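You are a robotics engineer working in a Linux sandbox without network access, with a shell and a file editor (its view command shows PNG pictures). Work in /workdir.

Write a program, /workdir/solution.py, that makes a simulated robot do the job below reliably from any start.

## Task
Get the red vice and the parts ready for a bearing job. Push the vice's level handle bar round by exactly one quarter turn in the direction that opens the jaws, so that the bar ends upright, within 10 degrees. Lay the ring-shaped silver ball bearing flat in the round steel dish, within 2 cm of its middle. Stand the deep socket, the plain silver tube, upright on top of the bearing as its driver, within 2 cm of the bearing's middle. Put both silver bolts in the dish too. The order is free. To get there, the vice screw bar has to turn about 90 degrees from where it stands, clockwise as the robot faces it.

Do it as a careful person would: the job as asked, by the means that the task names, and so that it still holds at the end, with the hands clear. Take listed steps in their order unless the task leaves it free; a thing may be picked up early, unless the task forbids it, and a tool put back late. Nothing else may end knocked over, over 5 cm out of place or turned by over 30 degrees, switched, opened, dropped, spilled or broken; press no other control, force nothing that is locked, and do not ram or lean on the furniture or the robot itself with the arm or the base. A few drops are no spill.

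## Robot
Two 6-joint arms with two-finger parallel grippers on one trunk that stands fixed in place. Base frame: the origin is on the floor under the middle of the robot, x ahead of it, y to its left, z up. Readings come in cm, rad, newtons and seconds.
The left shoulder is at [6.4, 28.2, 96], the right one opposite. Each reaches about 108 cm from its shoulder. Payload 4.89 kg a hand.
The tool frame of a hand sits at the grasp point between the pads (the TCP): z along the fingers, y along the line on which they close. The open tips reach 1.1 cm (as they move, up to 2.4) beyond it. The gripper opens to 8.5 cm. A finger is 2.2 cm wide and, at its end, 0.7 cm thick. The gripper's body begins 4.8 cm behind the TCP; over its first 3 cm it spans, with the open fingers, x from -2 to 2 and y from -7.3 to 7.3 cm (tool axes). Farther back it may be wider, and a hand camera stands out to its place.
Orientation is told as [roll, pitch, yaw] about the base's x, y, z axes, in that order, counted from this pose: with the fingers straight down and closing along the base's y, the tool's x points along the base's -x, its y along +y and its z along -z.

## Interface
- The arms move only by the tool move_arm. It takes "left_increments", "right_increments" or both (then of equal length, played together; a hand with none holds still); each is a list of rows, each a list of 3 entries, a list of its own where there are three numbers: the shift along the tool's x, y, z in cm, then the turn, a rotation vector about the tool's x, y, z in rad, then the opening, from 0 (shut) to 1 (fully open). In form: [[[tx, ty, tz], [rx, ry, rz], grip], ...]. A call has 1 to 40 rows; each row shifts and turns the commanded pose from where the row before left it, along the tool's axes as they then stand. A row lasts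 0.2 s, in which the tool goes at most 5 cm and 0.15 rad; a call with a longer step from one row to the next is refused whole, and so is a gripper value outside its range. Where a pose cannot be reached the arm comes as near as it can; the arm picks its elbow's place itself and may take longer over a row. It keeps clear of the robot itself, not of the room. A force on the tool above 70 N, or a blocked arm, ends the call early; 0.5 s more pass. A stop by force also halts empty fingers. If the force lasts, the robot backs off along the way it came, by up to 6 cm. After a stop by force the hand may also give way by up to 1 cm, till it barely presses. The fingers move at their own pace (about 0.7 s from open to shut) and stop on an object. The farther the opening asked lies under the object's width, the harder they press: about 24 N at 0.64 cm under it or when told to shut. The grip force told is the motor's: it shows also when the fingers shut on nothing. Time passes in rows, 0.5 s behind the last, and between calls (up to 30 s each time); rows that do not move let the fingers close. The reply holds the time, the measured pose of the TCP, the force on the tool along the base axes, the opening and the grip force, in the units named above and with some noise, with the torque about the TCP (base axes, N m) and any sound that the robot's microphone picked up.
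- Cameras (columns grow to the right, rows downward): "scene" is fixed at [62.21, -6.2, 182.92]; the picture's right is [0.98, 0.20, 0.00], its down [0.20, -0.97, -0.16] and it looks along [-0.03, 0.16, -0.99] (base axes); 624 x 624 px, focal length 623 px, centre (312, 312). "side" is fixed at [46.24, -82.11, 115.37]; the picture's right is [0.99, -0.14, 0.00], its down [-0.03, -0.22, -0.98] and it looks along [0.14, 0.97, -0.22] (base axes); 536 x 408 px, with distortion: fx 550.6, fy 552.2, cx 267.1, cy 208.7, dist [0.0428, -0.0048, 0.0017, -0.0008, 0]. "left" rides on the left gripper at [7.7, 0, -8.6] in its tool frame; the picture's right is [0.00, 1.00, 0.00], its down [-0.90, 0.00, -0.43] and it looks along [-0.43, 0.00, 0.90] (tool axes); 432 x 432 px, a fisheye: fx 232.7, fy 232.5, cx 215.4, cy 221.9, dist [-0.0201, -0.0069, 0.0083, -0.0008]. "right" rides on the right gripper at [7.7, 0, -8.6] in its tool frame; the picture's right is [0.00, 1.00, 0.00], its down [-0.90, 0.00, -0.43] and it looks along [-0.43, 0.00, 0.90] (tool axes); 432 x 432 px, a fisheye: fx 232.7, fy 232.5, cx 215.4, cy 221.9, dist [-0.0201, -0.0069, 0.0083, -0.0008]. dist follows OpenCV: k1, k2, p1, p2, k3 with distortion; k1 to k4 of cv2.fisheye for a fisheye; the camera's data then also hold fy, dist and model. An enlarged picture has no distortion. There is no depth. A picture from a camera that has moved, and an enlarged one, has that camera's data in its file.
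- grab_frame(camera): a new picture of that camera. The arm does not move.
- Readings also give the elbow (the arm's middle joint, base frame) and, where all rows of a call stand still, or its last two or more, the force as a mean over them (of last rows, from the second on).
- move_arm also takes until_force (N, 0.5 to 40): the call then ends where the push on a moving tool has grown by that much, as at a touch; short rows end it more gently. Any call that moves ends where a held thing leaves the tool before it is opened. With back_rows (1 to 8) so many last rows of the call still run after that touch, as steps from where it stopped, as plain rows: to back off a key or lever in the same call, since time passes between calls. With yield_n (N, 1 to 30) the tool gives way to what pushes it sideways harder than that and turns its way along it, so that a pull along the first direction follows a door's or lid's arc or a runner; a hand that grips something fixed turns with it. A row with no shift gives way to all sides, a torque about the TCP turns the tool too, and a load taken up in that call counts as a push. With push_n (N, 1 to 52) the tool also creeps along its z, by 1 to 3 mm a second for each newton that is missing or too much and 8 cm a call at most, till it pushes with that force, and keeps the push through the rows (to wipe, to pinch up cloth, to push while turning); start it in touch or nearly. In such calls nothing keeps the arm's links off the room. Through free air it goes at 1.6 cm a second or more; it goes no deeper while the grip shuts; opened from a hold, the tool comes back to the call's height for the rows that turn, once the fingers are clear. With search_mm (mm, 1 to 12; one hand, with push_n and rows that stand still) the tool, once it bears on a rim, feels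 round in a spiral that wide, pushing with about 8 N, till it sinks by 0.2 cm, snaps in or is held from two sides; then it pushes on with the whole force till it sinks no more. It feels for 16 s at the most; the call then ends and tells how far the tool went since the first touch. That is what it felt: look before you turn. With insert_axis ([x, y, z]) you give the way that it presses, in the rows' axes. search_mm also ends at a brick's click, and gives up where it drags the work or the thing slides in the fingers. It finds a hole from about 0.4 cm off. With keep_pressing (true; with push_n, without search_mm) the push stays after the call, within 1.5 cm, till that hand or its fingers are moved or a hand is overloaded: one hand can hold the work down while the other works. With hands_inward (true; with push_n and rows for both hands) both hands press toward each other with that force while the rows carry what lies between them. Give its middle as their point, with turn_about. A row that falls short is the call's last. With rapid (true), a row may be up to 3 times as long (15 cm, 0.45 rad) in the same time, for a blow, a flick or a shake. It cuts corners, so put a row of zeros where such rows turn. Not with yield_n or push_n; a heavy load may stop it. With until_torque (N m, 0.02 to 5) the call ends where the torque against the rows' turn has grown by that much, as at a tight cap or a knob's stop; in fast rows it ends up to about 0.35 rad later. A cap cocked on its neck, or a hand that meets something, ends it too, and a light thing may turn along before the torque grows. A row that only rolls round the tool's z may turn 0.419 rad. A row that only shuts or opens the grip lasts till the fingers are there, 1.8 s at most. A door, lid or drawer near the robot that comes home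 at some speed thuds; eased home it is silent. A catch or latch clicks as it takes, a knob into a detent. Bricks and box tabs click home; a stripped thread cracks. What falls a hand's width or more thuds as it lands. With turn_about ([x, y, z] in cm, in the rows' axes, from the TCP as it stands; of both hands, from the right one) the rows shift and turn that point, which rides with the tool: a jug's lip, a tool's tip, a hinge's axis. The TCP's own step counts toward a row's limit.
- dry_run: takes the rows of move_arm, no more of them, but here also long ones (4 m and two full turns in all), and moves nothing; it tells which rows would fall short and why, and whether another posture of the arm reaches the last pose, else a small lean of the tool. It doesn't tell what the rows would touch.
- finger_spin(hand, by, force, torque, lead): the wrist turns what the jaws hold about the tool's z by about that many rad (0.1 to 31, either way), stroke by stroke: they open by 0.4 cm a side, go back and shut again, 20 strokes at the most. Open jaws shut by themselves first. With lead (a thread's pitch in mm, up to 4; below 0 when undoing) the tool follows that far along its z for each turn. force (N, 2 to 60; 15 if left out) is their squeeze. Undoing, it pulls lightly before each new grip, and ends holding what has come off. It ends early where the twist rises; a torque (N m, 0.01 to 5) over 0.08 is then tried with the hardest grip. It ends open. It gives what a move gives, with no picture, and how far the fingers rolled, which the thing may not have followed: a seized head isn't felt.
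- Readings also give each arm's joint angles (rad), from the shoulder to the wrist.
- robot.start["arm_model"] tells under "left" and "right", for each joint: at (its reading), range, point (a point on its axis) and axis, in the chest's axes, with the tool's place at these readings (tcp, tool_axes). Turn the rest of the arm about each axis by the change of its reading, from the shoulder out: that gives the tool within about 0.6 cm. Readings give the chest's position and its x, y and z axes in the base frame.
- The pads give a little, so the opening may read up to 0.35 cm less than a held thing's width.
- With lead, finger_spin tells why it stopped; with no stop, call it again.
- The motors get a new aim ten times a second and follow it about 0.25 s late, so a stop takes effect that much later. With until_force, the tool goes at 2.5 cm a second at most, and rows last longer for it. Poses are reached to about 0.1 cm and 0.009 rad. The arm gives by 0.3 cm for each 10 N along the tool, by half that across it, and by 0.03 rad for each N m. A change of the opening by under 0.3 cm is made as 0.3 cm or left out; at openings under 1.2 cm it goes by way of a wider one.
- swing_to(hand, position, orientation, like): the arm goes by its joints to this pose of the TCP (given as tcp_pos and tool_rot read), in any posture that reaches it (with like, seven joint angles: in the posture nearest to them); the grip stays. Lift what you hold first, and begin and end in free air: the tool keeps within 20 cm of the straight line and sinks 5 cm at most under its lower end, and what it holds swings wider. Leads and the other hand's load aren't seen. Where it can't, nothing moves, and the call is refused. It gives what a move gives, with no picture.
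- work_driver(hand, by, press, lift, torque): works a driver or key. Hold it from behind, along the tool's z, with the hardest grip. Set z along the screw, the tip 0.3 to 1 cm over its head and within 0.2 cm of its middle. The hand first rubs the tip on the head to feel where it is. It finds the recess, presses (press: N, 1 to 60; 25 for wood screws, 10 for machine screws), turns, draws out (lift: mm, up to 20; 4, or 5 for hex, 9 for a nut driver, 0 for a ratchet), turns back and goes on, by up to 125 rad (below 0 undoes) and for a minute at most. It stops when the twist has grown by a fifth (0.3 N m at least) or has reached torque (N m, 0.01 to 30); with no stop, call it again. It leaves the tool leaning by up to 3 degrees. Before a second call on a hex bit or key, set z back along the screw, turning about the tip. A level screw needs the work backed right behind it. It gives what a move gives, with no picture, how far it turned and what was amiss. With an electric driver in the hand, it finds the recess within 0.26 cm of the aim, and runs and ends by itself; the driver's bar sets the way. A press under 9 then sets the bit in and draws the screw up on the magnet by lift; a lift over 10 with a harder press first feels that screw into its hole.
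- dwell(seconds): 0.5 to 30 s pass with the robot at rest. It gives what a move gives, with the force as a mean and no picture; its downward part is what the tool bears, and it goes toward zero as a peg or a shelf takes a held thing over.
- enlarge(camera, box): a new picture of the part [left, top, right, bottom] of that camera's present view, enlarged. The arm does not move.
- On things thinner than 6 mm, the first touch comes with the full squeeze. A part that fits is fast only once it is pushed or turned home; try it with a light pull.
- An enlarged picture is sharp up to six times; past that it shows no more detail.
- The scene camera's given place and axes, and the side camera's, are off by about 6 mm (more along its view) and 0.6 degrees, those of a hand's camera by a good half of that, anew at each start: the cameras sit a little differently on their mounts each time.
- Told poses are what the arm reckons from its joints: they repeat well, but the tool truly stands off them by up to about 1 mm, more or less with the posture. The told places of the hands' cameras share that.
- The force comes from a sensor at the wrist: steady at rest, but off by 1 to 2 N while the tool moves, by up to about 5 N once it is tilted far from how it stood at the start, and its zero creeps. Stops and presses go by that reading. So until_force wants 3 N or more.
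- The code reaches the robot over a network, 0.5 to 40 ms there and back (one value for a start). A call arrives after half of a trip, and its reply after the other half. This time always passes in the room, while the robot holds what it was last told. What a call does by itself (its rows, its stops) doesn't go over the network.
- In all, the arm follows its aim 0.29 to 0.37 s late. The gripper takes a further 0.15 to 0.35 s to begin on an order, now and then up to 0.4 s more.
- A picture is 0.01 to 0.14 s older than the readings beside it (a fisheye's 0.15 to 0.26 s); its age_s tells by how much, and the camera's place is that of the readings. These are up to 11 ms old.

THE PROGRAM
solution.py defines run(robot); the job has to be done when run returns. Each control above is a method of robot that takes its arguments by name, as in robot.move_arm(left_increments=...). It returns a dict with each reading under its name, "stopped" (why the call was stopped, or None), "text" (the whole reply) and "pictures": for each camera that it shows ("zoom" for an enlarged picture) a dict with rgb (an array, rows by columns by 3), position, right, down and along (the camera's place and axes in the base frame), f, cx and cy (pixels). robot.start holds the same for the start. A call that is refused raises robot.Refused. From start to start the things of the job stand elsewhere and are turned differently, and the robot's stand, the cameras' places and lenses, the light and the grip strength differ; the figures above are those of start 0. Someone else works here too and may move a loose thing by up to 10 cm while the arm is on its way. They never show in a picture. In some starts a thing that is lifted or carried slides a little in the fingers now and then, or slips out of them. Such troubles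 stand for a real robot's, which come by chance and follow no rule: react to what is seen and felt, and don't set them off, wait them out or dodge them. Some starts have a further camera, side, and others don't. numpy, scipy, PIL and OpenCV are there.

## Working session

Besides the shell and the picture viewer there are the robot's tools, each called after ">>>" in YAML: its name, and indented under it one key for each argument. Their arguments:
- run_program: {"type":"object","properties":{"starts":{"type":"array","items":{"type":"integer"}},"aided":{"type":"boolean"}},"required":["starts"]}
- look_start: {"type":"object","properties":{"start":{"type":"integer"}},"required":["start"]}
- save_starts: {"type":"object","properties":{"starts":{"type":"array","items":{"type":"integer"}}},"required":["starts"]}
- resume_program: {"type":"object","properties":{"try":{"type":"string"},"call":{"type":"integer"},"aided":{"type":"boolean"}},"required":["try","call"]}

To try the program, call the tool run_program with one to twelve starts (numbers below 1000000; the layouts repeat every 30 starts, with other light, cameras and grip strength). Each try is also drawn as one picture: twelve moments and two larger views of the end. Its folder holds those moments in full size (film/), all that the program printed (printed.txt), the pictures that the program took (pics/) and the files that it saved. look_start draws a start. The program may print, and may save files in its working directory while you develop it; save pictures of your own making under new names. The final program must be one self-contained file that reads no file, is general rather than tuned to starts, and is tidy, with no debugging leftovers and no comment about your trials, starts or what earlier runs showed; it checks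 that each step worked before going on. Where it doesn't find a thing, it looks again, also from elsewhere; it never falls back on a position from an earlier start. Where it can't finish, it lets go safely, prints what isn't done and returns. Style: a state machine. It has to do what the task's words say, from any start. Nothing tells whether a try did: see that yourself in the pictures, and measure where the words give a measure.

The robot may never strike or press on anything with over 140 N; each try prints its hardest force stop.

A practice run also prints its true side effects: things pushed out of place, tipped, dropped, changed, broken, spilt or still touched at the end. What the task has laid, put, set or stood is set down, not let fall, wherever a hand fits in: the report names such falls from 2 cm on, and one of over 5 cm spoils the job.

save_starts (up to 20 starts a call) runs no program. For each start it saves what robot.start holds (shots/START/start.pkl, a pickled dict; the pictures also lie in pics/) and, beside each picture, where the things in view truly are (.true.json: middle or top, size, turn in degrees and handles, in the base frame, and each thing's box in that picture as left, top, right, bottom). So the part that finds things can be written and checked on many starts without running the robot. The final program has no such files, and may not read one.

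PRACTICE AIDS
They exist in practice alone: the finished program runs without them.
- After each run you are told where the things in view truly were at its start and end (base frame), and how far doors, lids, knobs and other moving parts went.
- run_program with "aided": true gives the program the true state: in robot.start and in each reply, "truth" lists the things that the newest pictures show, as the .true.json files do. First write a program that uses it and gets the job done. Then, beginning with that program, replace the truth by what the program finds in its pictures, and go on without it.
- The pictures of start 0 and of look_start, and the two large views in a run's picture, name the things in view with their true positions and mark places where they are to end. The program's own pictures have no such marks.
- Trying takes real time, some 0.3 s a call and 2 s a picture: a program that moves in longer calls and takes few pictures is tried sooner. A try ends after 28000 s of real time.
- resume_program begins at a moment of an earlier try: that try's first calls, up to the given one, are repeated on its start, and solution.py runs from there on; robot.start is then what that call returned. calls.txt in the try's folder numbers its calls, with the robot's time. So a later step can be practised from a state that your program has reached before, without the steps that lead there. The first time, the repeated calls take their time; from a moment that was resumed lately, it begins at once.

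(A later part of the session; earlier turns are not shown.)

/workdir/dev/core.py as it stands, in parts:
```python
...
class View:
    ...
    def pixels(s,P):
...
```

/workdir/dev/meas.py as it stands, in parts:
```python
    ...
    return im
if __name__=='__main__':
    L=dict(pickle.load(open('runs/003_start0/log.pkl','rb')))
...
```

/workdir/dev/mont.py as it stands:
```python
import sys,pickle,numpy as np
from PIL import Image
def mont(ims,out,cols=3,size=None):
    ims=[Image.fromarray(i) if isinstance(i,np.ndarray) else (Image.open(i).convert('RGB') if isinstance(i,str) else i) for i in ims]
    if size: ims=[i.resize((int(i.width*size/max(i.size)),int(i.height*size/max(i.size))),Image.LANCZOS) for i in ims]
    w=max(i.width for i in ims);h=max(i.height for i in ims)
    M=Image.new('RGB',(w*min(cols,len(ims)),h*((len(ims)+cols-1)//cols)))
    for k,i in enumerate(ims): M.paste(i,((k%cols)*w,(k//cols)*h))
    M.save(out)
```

>>> run_program:
  starts: [6,7,10,11,15,18,19,44]
  aided: true

```text
start 6: the program ran to its end; ended at 68 s after 41 calls; force stops 0; side effects: none; picture: runs/005_start6/film.png
truly, at the start (base frame, cm): vice screw bar middle [55.0, 12.0, 84.6], turned to 0.0 degrees (shut 0.0, open 200.0); ball bearing race middle [68.9, 1.2, 80.6], turned -27.0 degrees; steel parts dish middle [86.3, 31.4, 82.1], turned 173.0 degrees; deep socket middle [70.7, -26.6, 83.0], turned -149.0 degrees; bolt middle [89.0, -27.0, 80.9], turned -128.0 degrees; bolt middle [83.7, -19.7, 80.9], turned -45.0 degrees; bench grinder plug middle [64.9, 29.5, 88.5], turned 90.0 degrees; vice jaw middle [62.5, 12.0, 87.0], slid to 0.0 (shut 0.0, open 8.0); bench grinder cord middle [71.3, 33.9, 81.2]; bench grinder wheels middle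 [83.0, 50.0, 92.5], turned to 0.0 degrees (shut 0.0, open 180.0)
truly, at the end (base frame, cm): vice screw bar middle [55.0, 12.0, 84.6], turned to 0.0 degrees (shut 0.0, open 200.0); ball bearing race middle [68.9, 1.2, 80.6], turned -27.0 degrees; steel parts dish middle [86.3, 31.4, 82.1], turned 173.0 degrees; deep socket middle [70.7, -26.6, 83.0], turned -149.0 degrees; bolt middle [89.0, -27.0, 80.9], turned -128.0 degrees; bolt middle [83.7, -19.7, 80.9], turned -45.0 degrees; bench grinder plug middle [64.9, 29.5, 88.5], turned 90.0 degrees; bench grinder cord middle [71.3, 33.9, 81.2]; bench grinder wheels middle [83.0, 50.0, 92.5], turned to 0.0 degrees (shut 0.0, open 180.0); vice jaw middle [62.5, 12.0, 87.0], slid to 0.0 (shut 0.0, open 8.0)
truly, parts that move: vice screw bar turns from 0 (shut) to 200 (open) degrees: 0 at the start, 0 to 0 on the way, 0 at the end; vice jaw slides from 0 (shut) to 80 (open) mm: 0 at the start, 0 to 0 on the way, 0 at the end; bench grinder wheels turns from 0 (shut) to 180 (open) degrees: 0 at the start, 0 to 0 on the way, 0 at the end; shop scale tare button slides from 0 (shut) to 2 (open) mm: -0 at the start, -0 to -0 on the way, -0 at the end
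right [50.0, -42.0, 114.0, 0.0, 0.0, 0.0] got [49.99, -42.01, 113.66] [0.007, -0.005, 0.002] w 8.53 F [-0.3, -0.4, -0.2] None
real 66.02761721611023

start 7: the program ran to its end; ended at 76 s after 41 calls; force stops 0; side effects: none; picture: runs/005_start7/film.png
truly, at the start (base frame, cm): vice screw bar middle [55.0, 12.0, 84.6], turned to 0.0 degrees (shut 0.0, open 200.0); ball bearing race middle [64.2, -22.5, 80.6], turned -81.0 degrees; steel parts dish middle [83.7, 5.0, 82.1], turned -75.0 degrees; deep socket middle [71.7, -15.8, 83.0], turned -73.0 degrees; bolt middle [71.0, -7.2, 80.9], turned 115.0 degrees; bolt middle [82.0, -17.9, 80.9], turned -81.0 degrees; bench grinder plug middle [64.8, 29.5, 88.5], turned 90.0 degrees; vice jaw middle [62.5, 12.0, 87.0], slid to 0.0 (shut 0.0, open 8.0); bench grinder cord middle [71.3, 33.9, 81.2]; bench grinder wheels middle [83.0, 50.0, 92.5], turned to 0.0 degrees (shut 0.0, open 180.0)
truly, at the end (base frame, cm): vice screw bar middle [55.0, 12.0, 84.6], turned to 0.0 degrees (shut 0.0, open 200.0); ball bearing race middle [64.2, -22.5, 80.6], turned -81.0 degrees; steel parts dish middle [83.7, 5.0, 82.1], turned -75.0 degrees; deep socket middle [71.7, -15.8, 83.0], turned -73.0 degrees; bolt middle [71.0, -7.2, 80.9], turned 115.0 degrees; bolt middle [82.0, -17.9, 80.9], turned -81.0 degrees; bench grinder plug middle [64.8, 29.5, 88.5], turned 90.0 degrees; bench grinder cord middle [71.3, 33.9, 81.2]; bench grinder wheels middle [83.0, 50.0, 92.5], turned to 0.0 degrees (shut 0.0, open 180.0); vice jaw middle [62.5, 12.0, 87.0], slid to 0.0 (shut 0.0, open 8.0)
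truly, parts that move: vice screw bar turns from 0 (shut) to 200 (open) degrees: 0 at the start, 0 to 0 on the way, 0 at the end; vice jaw slides from 0 (shut) to 80 (open) mm: 0 at the start, 0 to 0 on the way, 0 at the end; bench grinder wheels turns from 0 (shut) to 180 (open) degrees: 0 at the start, 0 to 0 on the way, 0 at the end; shop scale tare button slides from 0 (shut) to 2 (open) mm: -0 at the start, -0 to -0 on the way, -0 at the end
real 67.71408200263977

start 10: the program ran to its end; ended at 70 s after 41 calls; force stops 0; side effects: none; picture: runs/005_start10/film.png
truly, at the start (base frame, cm): vice screw bar middle [55.0, 12.0, 84.6], turned to 0.0 degrees (shut 0.0, open 200.0); ball bearing race middle [90.8, -3.8, 80.6], turned -23.0 degrees; steel parts dish middle [86.9, 15.6, 82.1], turned 161.0 degrees; deep socket middle [76.9, -3.1, 83.0], turned -118.0 degrees; bolt middle [87.3, -19.6, 80.9], turned -9.0 degrees; bolt middle [70.5, -13.0, 80.9], turned 68.0 degrees; vice jaw middle [62.5, 12.0, 87.0], slid to 0.0 (shut 0.0, open 8.0); bench grinder plug middle [64.9, 29.5, 88.5], turned 90.0 degrees; bench grinder cord middle [71.3, 33.9, 81.2]
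truly, at the end (base frame, cm): vice screw bar middle [55.0, 12.0, 84.6], turned to 0.0 degrees (shut 0.0, open 200.0); ball bearing race middle [90.8, -3.8, 80.6], turned -23.0 degrees; steel parts dish middle [86.9, 15.6, 82.1], turned 161.0 degrees; deep socket middle [76.9, -3.1, 83.0], turned -118.0 degrees; bolt middle [87.3, -19.6, 80.9], turned -9.0 degrees; bolt middle [70.5, -13.0, 80.9], turned 68.0 degrees; bench grinder plug middle [64.9, 29.5, 88.5], turned 90.0 degrees; bench grinder cord middle [71.3, 33.9, 81.2]; bench grinder wheels middle [83.0, 50.0, 92.5], turned to 0.0 degrees (shut 0.0, open 180.0); vice jaw middle [62.5, 12.0, 87.0], slid to 0.0 (shut 0.0, open 8.0)
truly, parts that move: vice screw bar turns from 0 (shut) to 200 (open) degrees: 0 at the start, 0 to 0 on the way, 0 at the end; vice jaw slides from 0 (shut) to 80 (open) mm: 0 at the start, 0 to 0 on the way, 0 at the end; bench grinder wheels turns from 0 (shut) to 180 (open) degrees: 0 at the start, 0 to 0 on the way, 0 at the end; shop scale tare button slides from 0 (shut) to 2 (open) mm: -0 at the start, -0 to -0 on the way, -0 at the end
real 63.5720591545105

start 11: the program ran to its end; ended at 66 s after 41 calls; force stops 0; side effects: none; picture: runs/005_start11/film.png
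truly, at the start (base frame, cm): vice screw bar middle [55.0, 12.0, 84.6], turned to 0.0 degrees (shut 0.0, open 200.0); ball bearing race middle [92.5, -6.8, 80.6], turned 53.0 degrees; steel parts dish middle [85.2, 15.8, 82.1], turned -127.0 degrees; deep socket middle [89.9, -22.7, 83.0], turned -130.0 degrees; bolt middle [90.3, 0.9, 80.9], turned 47.0 degrees; bolt middle [62.1, -22.8, 80.7], turned -6.0 degrees; bench grinder plug middle [64.9, 29.5, 88.5], turned 90.0 degrees; vice jaw middle [62.5, 12.0, 87.0], slid to 0.0 (shut 0.0, open 8.0); bench grinder cord middle [71.3, 33.9, 81.2]; bench grinder wheels middle [83.0, 50.0, 92.5], turned to 0.0 degrees (shut 0.0, open 180.0)
truly, at the end (base frame, cm): vice screw bar middle [55.0, 12.0, 84.6], turned to 0.0 degrees (shut 0.0, open 200.0); ball bearing race middle [92.5, -6.8, 80.6], turned 53.0 degrees; steel parts dish middle [85.2, 15.8, 82.1], turned -127.0 degrees; deep socket middle [89.9, -22.7, 83.0], turned -130.0 degrees; bolt middle [90.3, 0.9, 80.9], turned 47.0 degrees; bolt middle [62.1, -22.8, 80.7], turned -6.0 degrees; bench grinder plug middle [64.9, 29.5, 88.5], turned 90.0 degrees; bench grinder cord middle [71.3, 33.9, 81.2]; bench grinder wheels middle [83.0, 50.0, 92.5], turned to 0.0 degrees (shut 0.0, open 180.0); vice jaw middle [62.5, 12.0, 87.0], slid to 0.0 (shut 0.0, open 8.0)
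truly, parts that move: vice screw bar turns from 0 (shut) to 200 (open) degrees: 0 at the start, 0 to 0 on the way, 0 at the end; vice jaw slides from 0 (shut) to 80 (open) mm: 0 at the start, 0 to 0 on the way, 0 at the end; bench grinder wheels turns from 0 (shut) to 180 (open) degrees: 0 at the start, 0 to 0 on the way, 0 at the end; shop scale tare button slides from 0 (shut) to 2 (open) mm: -0 at the start, -0 to -0 on the way, -0 at the end
real 59.23474717140198

start 15: the program ran to its end; ended at 66 s after 41 calls; force stops 0; side effects: none; picture: runs/005_start15/film.png
truly, at the start (base frame, cm): vice screw bar middle [55.0, 7.0, 84.6], turned to 0.0 degrees (shut 0.0, open 200.0); ball bearing race middle [78.2, -14.5, 80.6], turned -104.0 degrees; steel parts dish middle [100.0, 18.7, 82.1], turned -92.0 degrees; deep socket middle [68.4, -5.3, 83.0], turned 121.0 degrees; bolt middle [86.2, -7.9, 80.9], turned -151.0 degrees; bolt middle [95.0, -5.9, 80.9], turned -42.0 degrees; bench grinder plug middle [64.8, 24.5, 88.5], turned 90.0 degrees; bench grinder wheels middle [83.0, 45.0, 92.5], turned to 0.0 degrees (shut 0.0, open 180.0); bench grinder cord middle [71.3, 28.9, 81.2]; vice jaw middle [62.5, 7.0, 87.0], slid to 0.0 (shut 0.0, open 8.0)
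truly, at the end (base frame, cm): vice screw bar middle [55.0, 7.0, 84.6], turned to 0.0 degrees (shut 0.0, open 200.0); ball bearing race middle [78.2, -14.5, 80.6], turned -104.0 degrees; steel parts dish middle [100.0, 18.7, 82.1], turned -92.0 degrees; deep socket middle [68.4, -5.3, 83.0], turned 121.0 degrees; bolt middle [86.2, -7.9, 80.9], turned -151.0 degrees; bolt middle [95.0, -5.9, 80.9], turned -42.0 degrees; bench grinder plug middle [64.8, 24.5, 88.5], turned 90.0 degrees; bench grinder wheels middle [83.0, 45.0, 92.5], turned to 0.0 degrees (shut 0.0, open 180.0); bench grinder cord middle [71.3, 28.9, 81.2]
truly, parts that move: vice screw bar turns from 0 (shut) to 200 (open) degrees: 0 at the start, 0 to 0 on the way, 0 at the end; bench grinder wheels turns from 0 (shut) to 180 (open) degrees: 0 at the start, 0 to 0 on the way, 0 at the end; vice jaw slides from 0 (shut) to 80 (open) mm: 0 at the start, 0 to 0 on the way, 0 at the end; shop scale tare button slides from 0 (shut) to 2 (open) mm: -0 at the start, -0 to -0 on the way, -0 at the end
real 65.08850169181824

start 18: the program ran to its end; ended at 70 s after 41 calls; force stops 0; side effects: none; picture: runs/005_start18/film.png
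truly, at the start (base frame, cm): vice screw bar middle [55.0, 12.0, 84.6], turned to 0.0 degrees (shut 0.0, open 200.0); ball bearing race middle [90.1, -3.0, 80.6], turned -60.0 degrees; steel parts dish middle [88.1, 25.1, 82.1], turned 120.0 degrees; deep socket middle [71.0, -24.9, 83.0], turned -150.0 degrees; bolt middle [65.1, -8.5, 80.9], turned -170.0 degrees; bolt middle [92.9, -22.1, 80.9], turned -5.0 degrees; bench grinder plug middle [64.9, 29.5, 88.5], turned 90.0 degrees; vice jaw middle [62.5, 12.0, 87.0], slid to 0.0 (shut 0.0, open 8.0); bench grinder cord middle [71.3, 33.9, 81.2]; bench grinder wheels middle [83.0, 50.0, 92.5], turned to 0.0 degrees (shut 0.0, open 180.0)
truly, at the end (base frame, cm): vice screw bar middle [55.0, 12.0, 84.6], turned to 0.0 degrees (shut 0.0, open 200.0); ball bearing race middle [90.1, -3.0, 80.6], turned -60.0 degrees; steel parts dish middle [88.1, 25.1, 82.1], turned 120.0 degrees; deep socket middle [71.0, -24.9, 83.0], turned -150.0 degrees; bolt middle [65.1, -8.5, 80.9], turned -170.0 degrees; bolt middle [92.9, -22.1, 80.9], turned -5.0 degrees; bench grinder plug middle [64.9, 29.5, 88.5], turned 90.0 degrees; bench grinder cord middle [71.3, 33.9, 81.2]; bench grinder wheels middle [83.0, 50.0, 92.5], turned to 0.0 degrees (shut 0.0, open 180.0); vice jaw middle [62.5, 12.0, 87.0], slid to 0.0 (shut 0.0, open 8.0)
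truly, parts that move: vice screw bar turns from 0 (shut) to 200 (open) degrees: 0 at the start, 0 to 0 on the way, 0 at the end; vice jaw slides from 0 (shut) to 80 (open) mm: 0 at the start, 0 to 0 on the way, 0 at the end; bench grinder wheels turns from 0 (shut) to 180 (open) degrees: 0 at the start, 0 to 0 on the way, 0 at the end; shop scale tare button slides from 0 (shut) to 2 (open) mm: -0 at the start, -0 to -0 on the way, -0 at the end
real 62.92108631134033

start 19: the program ran to its end; ended at 66 s after 41 calls; force stops 0; side effects: none; picture: runs/005_start19/film.png
truly, at the start (base frame, cm): vice screw bar middle [55.0, 17.0, 84.6], turned to 0.0 degrees (shut 0.0, open 200.0); ball bearing race middle [64.1, 4.5, 80.6], turned 178.0 degrees; steel parts dish middle [87.7, 18.7, 82.1], turned -11.0 degrees; deep socket middle [84.5, 4.1, 83.0], turned -80.0 degrees; bolt middle [86.4, -3.2, 80.9], turned -17.0 degrees; bolt middle [79.1, -17.4, 80.9], turned 164.0 degrees; bench grinder plug middle [64.9, 34.5, 88.5], turned 90.0 degrees; vice jaw middle [62.5, 17.0, 87.0], slid to 0.0 (shut 0.0, open 8.0); bench grinder cord middle [71.3, 38.9, 81.2]; bench grinder wheels middle [83.0, 55.0, 92.5], turned to 0.0 degrees (shut 0.0, open 180.0)
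truly, at the end (base frame, cm): vice screw bar middle [55.0, 17.0, 84.6], turned to 0.0 degrees (shut 0.0, open 200.0); ball bearing race middle [64.1, 4.5, 80.6], turned 178.0 degrees; steel parts dish middle [87.7, 18.7, 82.1], turned -11.0 degrees; deep socket middle [84.5, 4.1, 83.0], turned -80.0 degrees; bolt middle [86.4, -3.2, 80.9], turned -17.0 degrees; bolt middle [79.1, -17.4, 80.9], turned 164.0 degrees; bench grinder plug middle [64.9, 34.5, 88.5], turned 90.0 degrees; vice jaw middle [62.5, 17.0, 87.0], slid to 0.0 (shut 0.0, open 8.0); bench grinder cord middle [71.3, 38.9, 81.2]; bench grinder wheels middle [83.0, 55.0, 92.5], turned to 0.0 degrees (shut 0.0, open 180.0)
truly, parts that move: vice screw bar turns from 0 (shut) to 200 (open) degrees: 0 at the start, 0 to 0 on the way, 0 at the end; vice jaw slides from 0 (shut) to 80 (open) mm: 0 at the start, 0 to 0 on the way, 0 at the end; bench grinder wheels turns from 0 (shut) to 180 (open) degrees: 0 at the start, 0 to 0 on the way, 0 at the end; shop scale tare button slides from 0 (shut) to 2 (open) mm: -0 at the start, -0 to -0 on the way, -0 at the end
real 60.70699620246887

start 44: the program ran to its end; ended at 64 s after 41 calls; force stops 0; side effects: none; picture: runs/005_start44/film.png
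truly, at the start (base frame, cm): vice screw bar middle [55.0, 7.0, 84.6], turned to 0.0 degrees (shut 0.0, open 200.0); ball bearing race middle [63.8, -13.4, 80.6], turned 58.0 degrees; steel parts dish middle [86.2, 14.1, 82.1], turned -22.0 degrees; deep socket middle [79.8, -8.9, 83.0], turned -86.0 degrees; bolt middle [71.4, -10.3, 80.9], turned -100.0 degrees; bolt middle [75.9, -2.4, 80.9], turned 76.0 degrees; bench grinder plug middle [64.8, 24.5, 88.5], turned 90.0 degrees; bench grinder cord middle [71.3, 28.9, 81.2]; vice jaw middle [62.5, 7.0, 87.0], slid to 0.0 (shut 0.0, open 8.0); bench grinder wheels middle [83.0, 45.0, 92.5], turned to 0.0 degrees (shut 0.0, open 180.0)
truly, at the end (base frame, cm): vice screw bar middle [55.0, 7.0, 84.6], turned to 0.0 degrees (shut 0.0, open 200.0); ball bearing race middle [63.8, -13.4, 80.6], turned 58.0 degrees; steel parts dish middle [86.2, 14.1, 82.1], turned -22.0 degrees; deep socket middle [79.8, -8.9, 83.0], turned -86.0 degrees; bolt middle [71.4, -10.3, 80.9], turned -100.0 degrees; bolt middle [75.9, -2.4, 80.9], turned 76.0 degrees; bench grinder plug middle [64.8, 24.5, 88.5], turned 90.0 degrees; bench grinder wheels middle [83.0, 45.0, 92.5], turned to 0.0 degrees (shut 0.0, open 180.0); bench grinder cord middle [71.3, 28.9, 81.2]
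truly, parts that move: vice screw bar turns from 0 (shut) to 200 (open) degrees: 0 at the start, 0 to 0 on the way, 0 at the end; vice jaw slides from 0 (shut) to 80 (open) mm: 0 at the start, 0 to 0 on the way, 0 at the end; bench grinder wheels turns from 0 (shut) to 180 (open) degrees: 0 at the start, 0 to 0 on the way, 0 at the end; shop scale tare button slides from 0 (shut) to 2 (open) mm: -0 at the start, -0 to -0 on the way, -0 at the end
real 62.04931306838989
```

```bash
cd /workdir; python3 -c "
import sys,glob; sys.path.insert(0,'dev')
from mont import *
ims=[]
for d in sorted(glob.glob('runs/00[45]_*'))[:10]:
    L=pickle.load(open(d+'/log.pkl','rb'))
    for key in ('bearing','socket','bolt','dish','right_bar'):
        e=[l for l in L if key in l['name']]
        ims.append(e[0]['pic']['rgb'] if e else np.zeros((432,432,3),np.uint8))
ims=[ims[j*5+i] for i in range(5) for j in range(len(ims)//5)]
mont(ims,'dev/a.png',len(ims)//5,size=190)
"
```

```text
(no output)
```

View /workdir/dev/a.png

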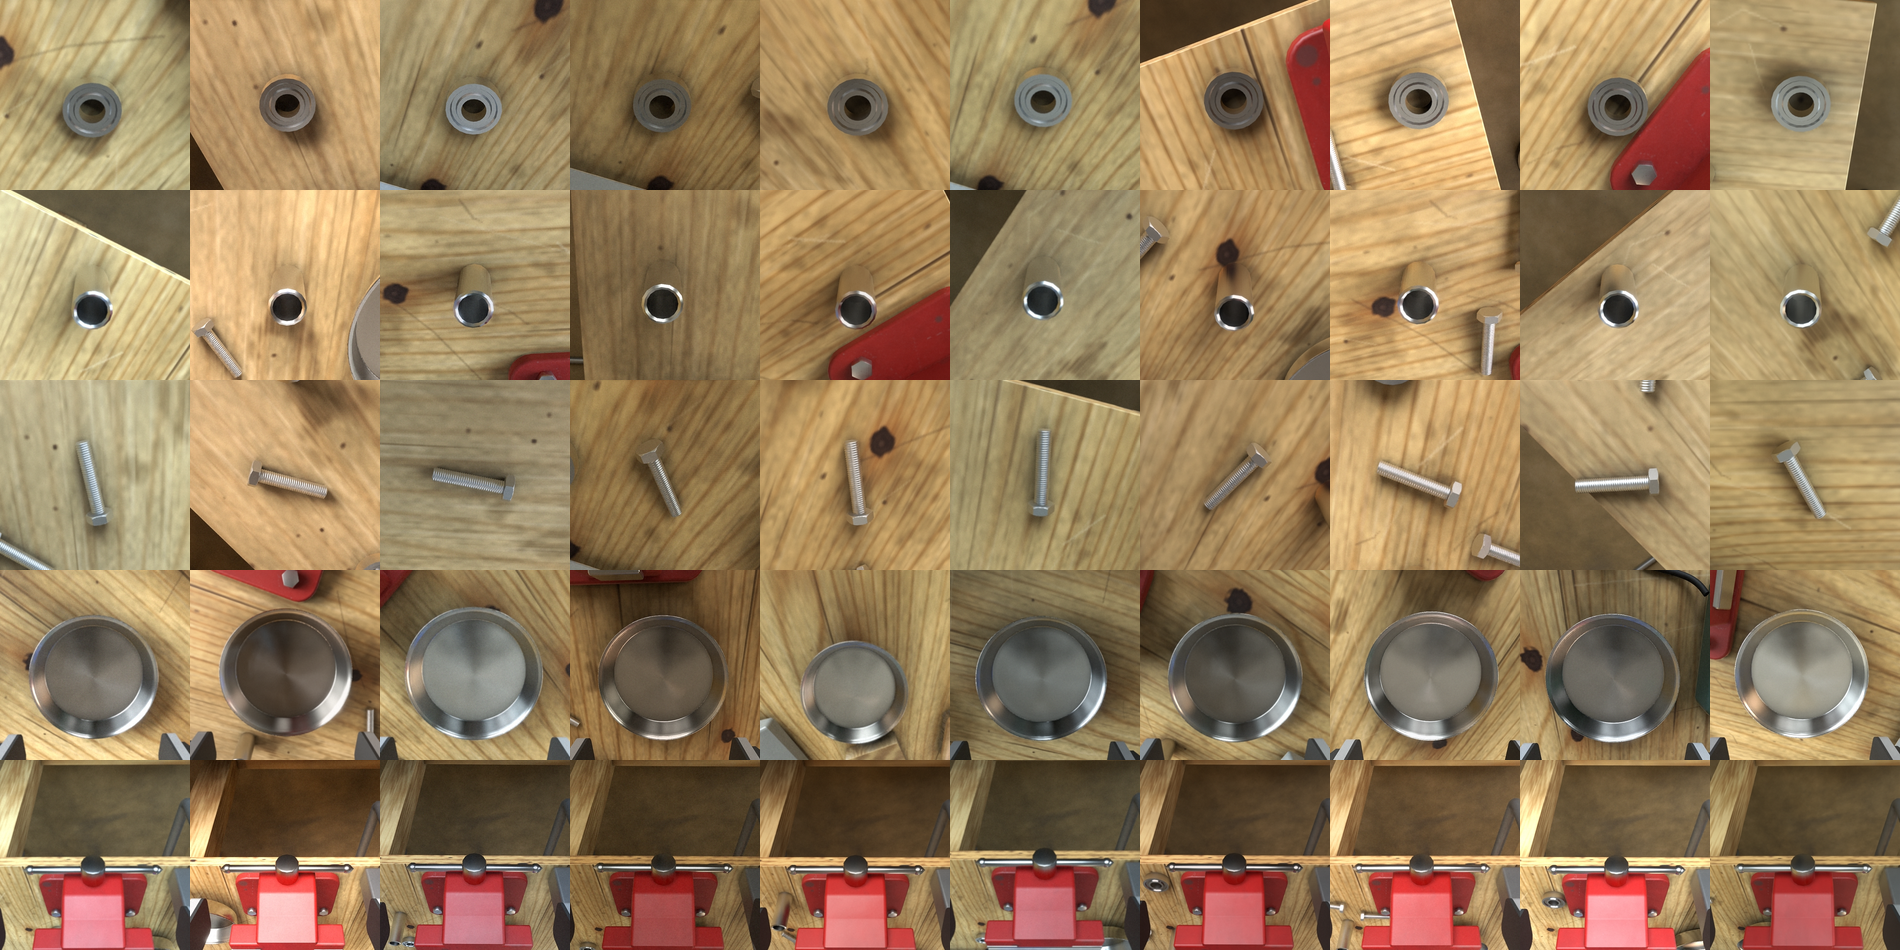

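```bash
cd /workdir; cat > dev/cal.py <<'E'
import sys,glob; sys.path.insert(0,'dev')
from core import *
from mont import *
from scipy.optimize import least_squares
def ortho(v,x0,y0,w,h,z,s):
    X,Y=np.meshgrid(x0+np.arange(int(w*s))/s,y0+np.arange(int(h*s))/s)
    uv=v.pixels(np.stack([X,Y,np.full_like(X,z)],-1)).astype(np.float32)
    H,W=v.rgb.shape[:2]
    ok=(uv[...,0]>1)&(uv[...,0]<W-2)&(uv[...,1]>1)&(uv[...,1]<H-2)
    return cv2.remap(v.rgb,uv[...,0],uv[...,1],cv2.INTER_LINEAR),ok
def hit(v,rays,z):
    d=rays@v.axes; return v.position+d*((z-v.position[2])/d[:,2])[:,None]
sift=cv2.SIFT_create(contrastThreshold=0.02,edgeThreshold=10)
def feats(v,z,s=8):
    im,ok=ortho(v,55,-40,60,85,z,s)
    g=np.log(im.astype(np.float32).sum(2)+10); g=cv2.GaussianBlur(g,(0,0),1)-cv2.GaussianBlur(g,(0,0),12)
    g=np.clip(128+500*g,0,255).astype(np.uint8)
    ok=cv2.erode(ok.astype(np.uint8),np.ones((9,9)))
    kp=sift.detect(g,ok); kp=list({k.pt:k for k in kp}.values())
    for k in kp: k.angle=0
    kp,de=sift.compute(g,kp)
    if de is None: return np.zeros((0,3)),np.zeros((0,3)),np.zeros((0,128),np.float32)
    P=np.array([[55+(k.pt[0]-.25)/s,-40+(k.pt[1]-.25)/s,z] for k in kp])
    return P,(P-v.position)@v.axes.T,de
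def calibrate(shots,z0=80,zfix=None):
    F=[feats(View(p),z0) for c,p in shots]; M=[]
    for i in range(len(F)):
        for j in range(i):
            if shots[i][0]==shots[j][0]=='scene' or min(len(F[i][0]),len(F[j][0]))<5: continue
            m=[(a.queryIdx,a.trainIdx) for a,b in cv2.BFMatcher().knnMatch(F[i][2],F[j][2],2) if a.distance<0.7*b.distance]
            if not m: continue
            a,b=np.array(m).T; k=np.linalg.norm(F[i][0][a]-F[j][0][b],axis=1)<6
            if k.any(): M.append((i,j,F[i][1][a[k]],F[j][1][b[k]]))
    names=['left','right','scene']
    sig=np.r_[[.3]*3,[.005]*3,[.3]*3,[.005]*3,[.6]*3,[.01]*3]
    def gaps(x):
        V=[View(p,x[6*names.index(c):][:6]) for c,p in shots]
        return np.concatenate([(hit(V[i],a,x[18])-hit(V[j],b,x[18]))[:,:2] for i,j,a,b in M])
    x=np.r_[np.zeros(18),z0]
    for scale in (2,1,.5,.25,.12,.08,.08):
        w=1/(1+(np.linalg.norm(gaps(x),axis=1)/scale)**2)
        x=least_squares(lambda x:np.r_[(gaps(x)*w[:,None]).ravel()/0.2,x[:18]/sig,0 if zfix is None else (x[18]-zfix)/.02],x,x_scale=np.r_[sig,1],max_nfev=2).x
    e=np.linalg.norm(gaps(x),axis=1)
    return {n:x[6*k:6*k+6] for k,n in enumerate(names)},x[18],e,M
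if __name__=='__main__':
  for d in sorted(glob.glob('runs/00[45]_*')):
    L=pickle.load(open(d+'/log.pkl','rb')); t=time.time()
    shots=[('scene' if 'tile' in l['name'] else l['name'][4:-1],l['pic']) for l in L if l['name'][:4] in('tile','cal_')]
    fix,z,e,M=calibrate(shots)
    print(d,'z %.2f'%z,len(e),(e<.15).sum(),'med %.3f'%np.median(e[e<.3]),'t %.1f'%(time.time()-t),[np.round(f[:3],2).tolist() for f in fix.values()])
    fix,z,e,M=calibrate(shots,zfix=80)
    pickle.dump(fix,open(d+'/fix.pkl','wb'))
E
python3 dev/cal.py
```

```text
runs/004_start2 z 80.07 4205 2786 med 0.095 t 6.4 [[0.27, 0.48, -0.36], [0.24, -0.11, 0.22], [0.02, -0.04, 0.75]]
runs/004_start5 z 80.09 3303 2255 med 0.084 t 6.8 [[0.11, 0.33, 0.22], [0.05, 0.19, -0.86], [-0.37, 0.27, 0.3]]
runs/005_start10 z 80.26 4616 3142 med 0.089 t 7.5 [[0.19, 0.38, 0.88], [0.39, -0.03, -0.26], [0.49, -0.16, 0.49]]
runs/005_start11 z 79.79 6535 4824 med 0.085 t 9.2 [[0.28, 0.08, -0.28], [0.2, 0.26, 0.49], [-0.8, -0.55, 0.32]]
runs/005_start15 z 80.48 4565 3325 med 0.082 t 5.4 [[-0.07, 0.44, -0.34], [0.08, -0.03, 0.03], [-0.04, -0.62, 0.22]]
runs/005_start18 z 80.37 5416 3585 med 0.099 t 7.4 [[0.43, -0.02, -0.26], [0.47, 0.39, -0.08], [-0.0, -0.14, -1.0]]
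runs/005_start19 z 79.94 6365 4134 med 0.092 t 6.1 [[0.13, 0.31, 0.18], [0.08, 0.12, -0.05], [0.27, 0.27, -0.38]]
runs/005_start44 z 79.74 5889 4525 med 0.076 t 7.0 [[-0.55, 0.14, 0.37], [0.38, 0.09, 0.48], [0.32, 0.1, -0.81]]
runs/005_start6 z 80.29 8648 6563 med 0.084 t 7.8 [[0.25, 0.02, 0.23], [-0.12, -0.17, 0.09], [-0.13, 0.07, 0.82]]
runs/005_start7 z 80.39 5852 4376 med 0.085 t 7.5 [[0.24, 0.34, 0.12], [0.46, 0.06, -0.04], [0.22, 0.37, 0.35]]
```

```bash
cd /workdir; cat > dev/t2.py <<'E'
from cal import *
def cmp(a,b,c,r,z,s=20):
    A,_=ortho(View(a),c[0]-r,c[1]-r,2*r,2*r,z,s); Bm,_=ortho(View(b),c[0]-r,c[1]-r,2*r,2*r,z,s)
    A=cv2.GaussianBlur(A.astype(np.float32).mean(2),(0,0),2);Bm=cv2.GaussianBlur(Bm.astype(np.float32).mean(2),(0,0),2)
    W=np.eye(2,3,dtype=np.float32); cv2.findTransformECC(A,Bm,W,cv2.MOTION_TRANSLATION)
    sh=np.r_[W[:,2]/s,0]; P=np.r_[c,z]; v=View(a)
    return np.round(v.pixels(P)-v.pixels(P+sh),2)
L=dict(pickle.load(open('runs/003_start0/log.pkl','rb')))
g=lambda n:list(L[n]['pictures'].values())[0]
st=pickle.load(open('shots/0/start.pkl','rb'))
print('scene',cmp(st['pictures']['scene'],g('sc_bolts'),[87,-7],5,80),cmp(st['pictures']['scene'],g('sc_dish'),[83,13],5,80))
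print('fish',cmp(g('r_parts'),g('r_bearing'),[68.1,-7.2],2.8,80),cmp(g('r_parts'),g('r_socket'),[68.5,-17.5],3,80),cmp(g('r_bolts'),g('r_bolt'),[83.9,-11.2],3,80),cmp(g('l_dish'),g('l_dishz'),[83.2,12.7],8,80))
E
cd dev; cd ..; PYTHONPATH=dev python3 dev/t2.py
```

```text
Traceback (most recent call last):
  File "/workdir/dev/t2.py", line 1, in <module>
    from cal import *
  File "/workdir/dev/cal.py", line 2, in <module>
    from core import *
  File "/workdir/dev/core.py", line 1, in <module>
    import numpy as np, cv2, pickle, time
ModuleNotFoundError: No module named 'cv2'
```

```bash
cd /workdir; echo $PYTHONPATH; python3 dev/t2.py
```

```text
scene [-0.37 -0.41] [ 0.3  -0.56]
fish [-0.21  0.26] [-0.09 -0.47] [-0.45 -0.44] [-0.66 -0.58]
```

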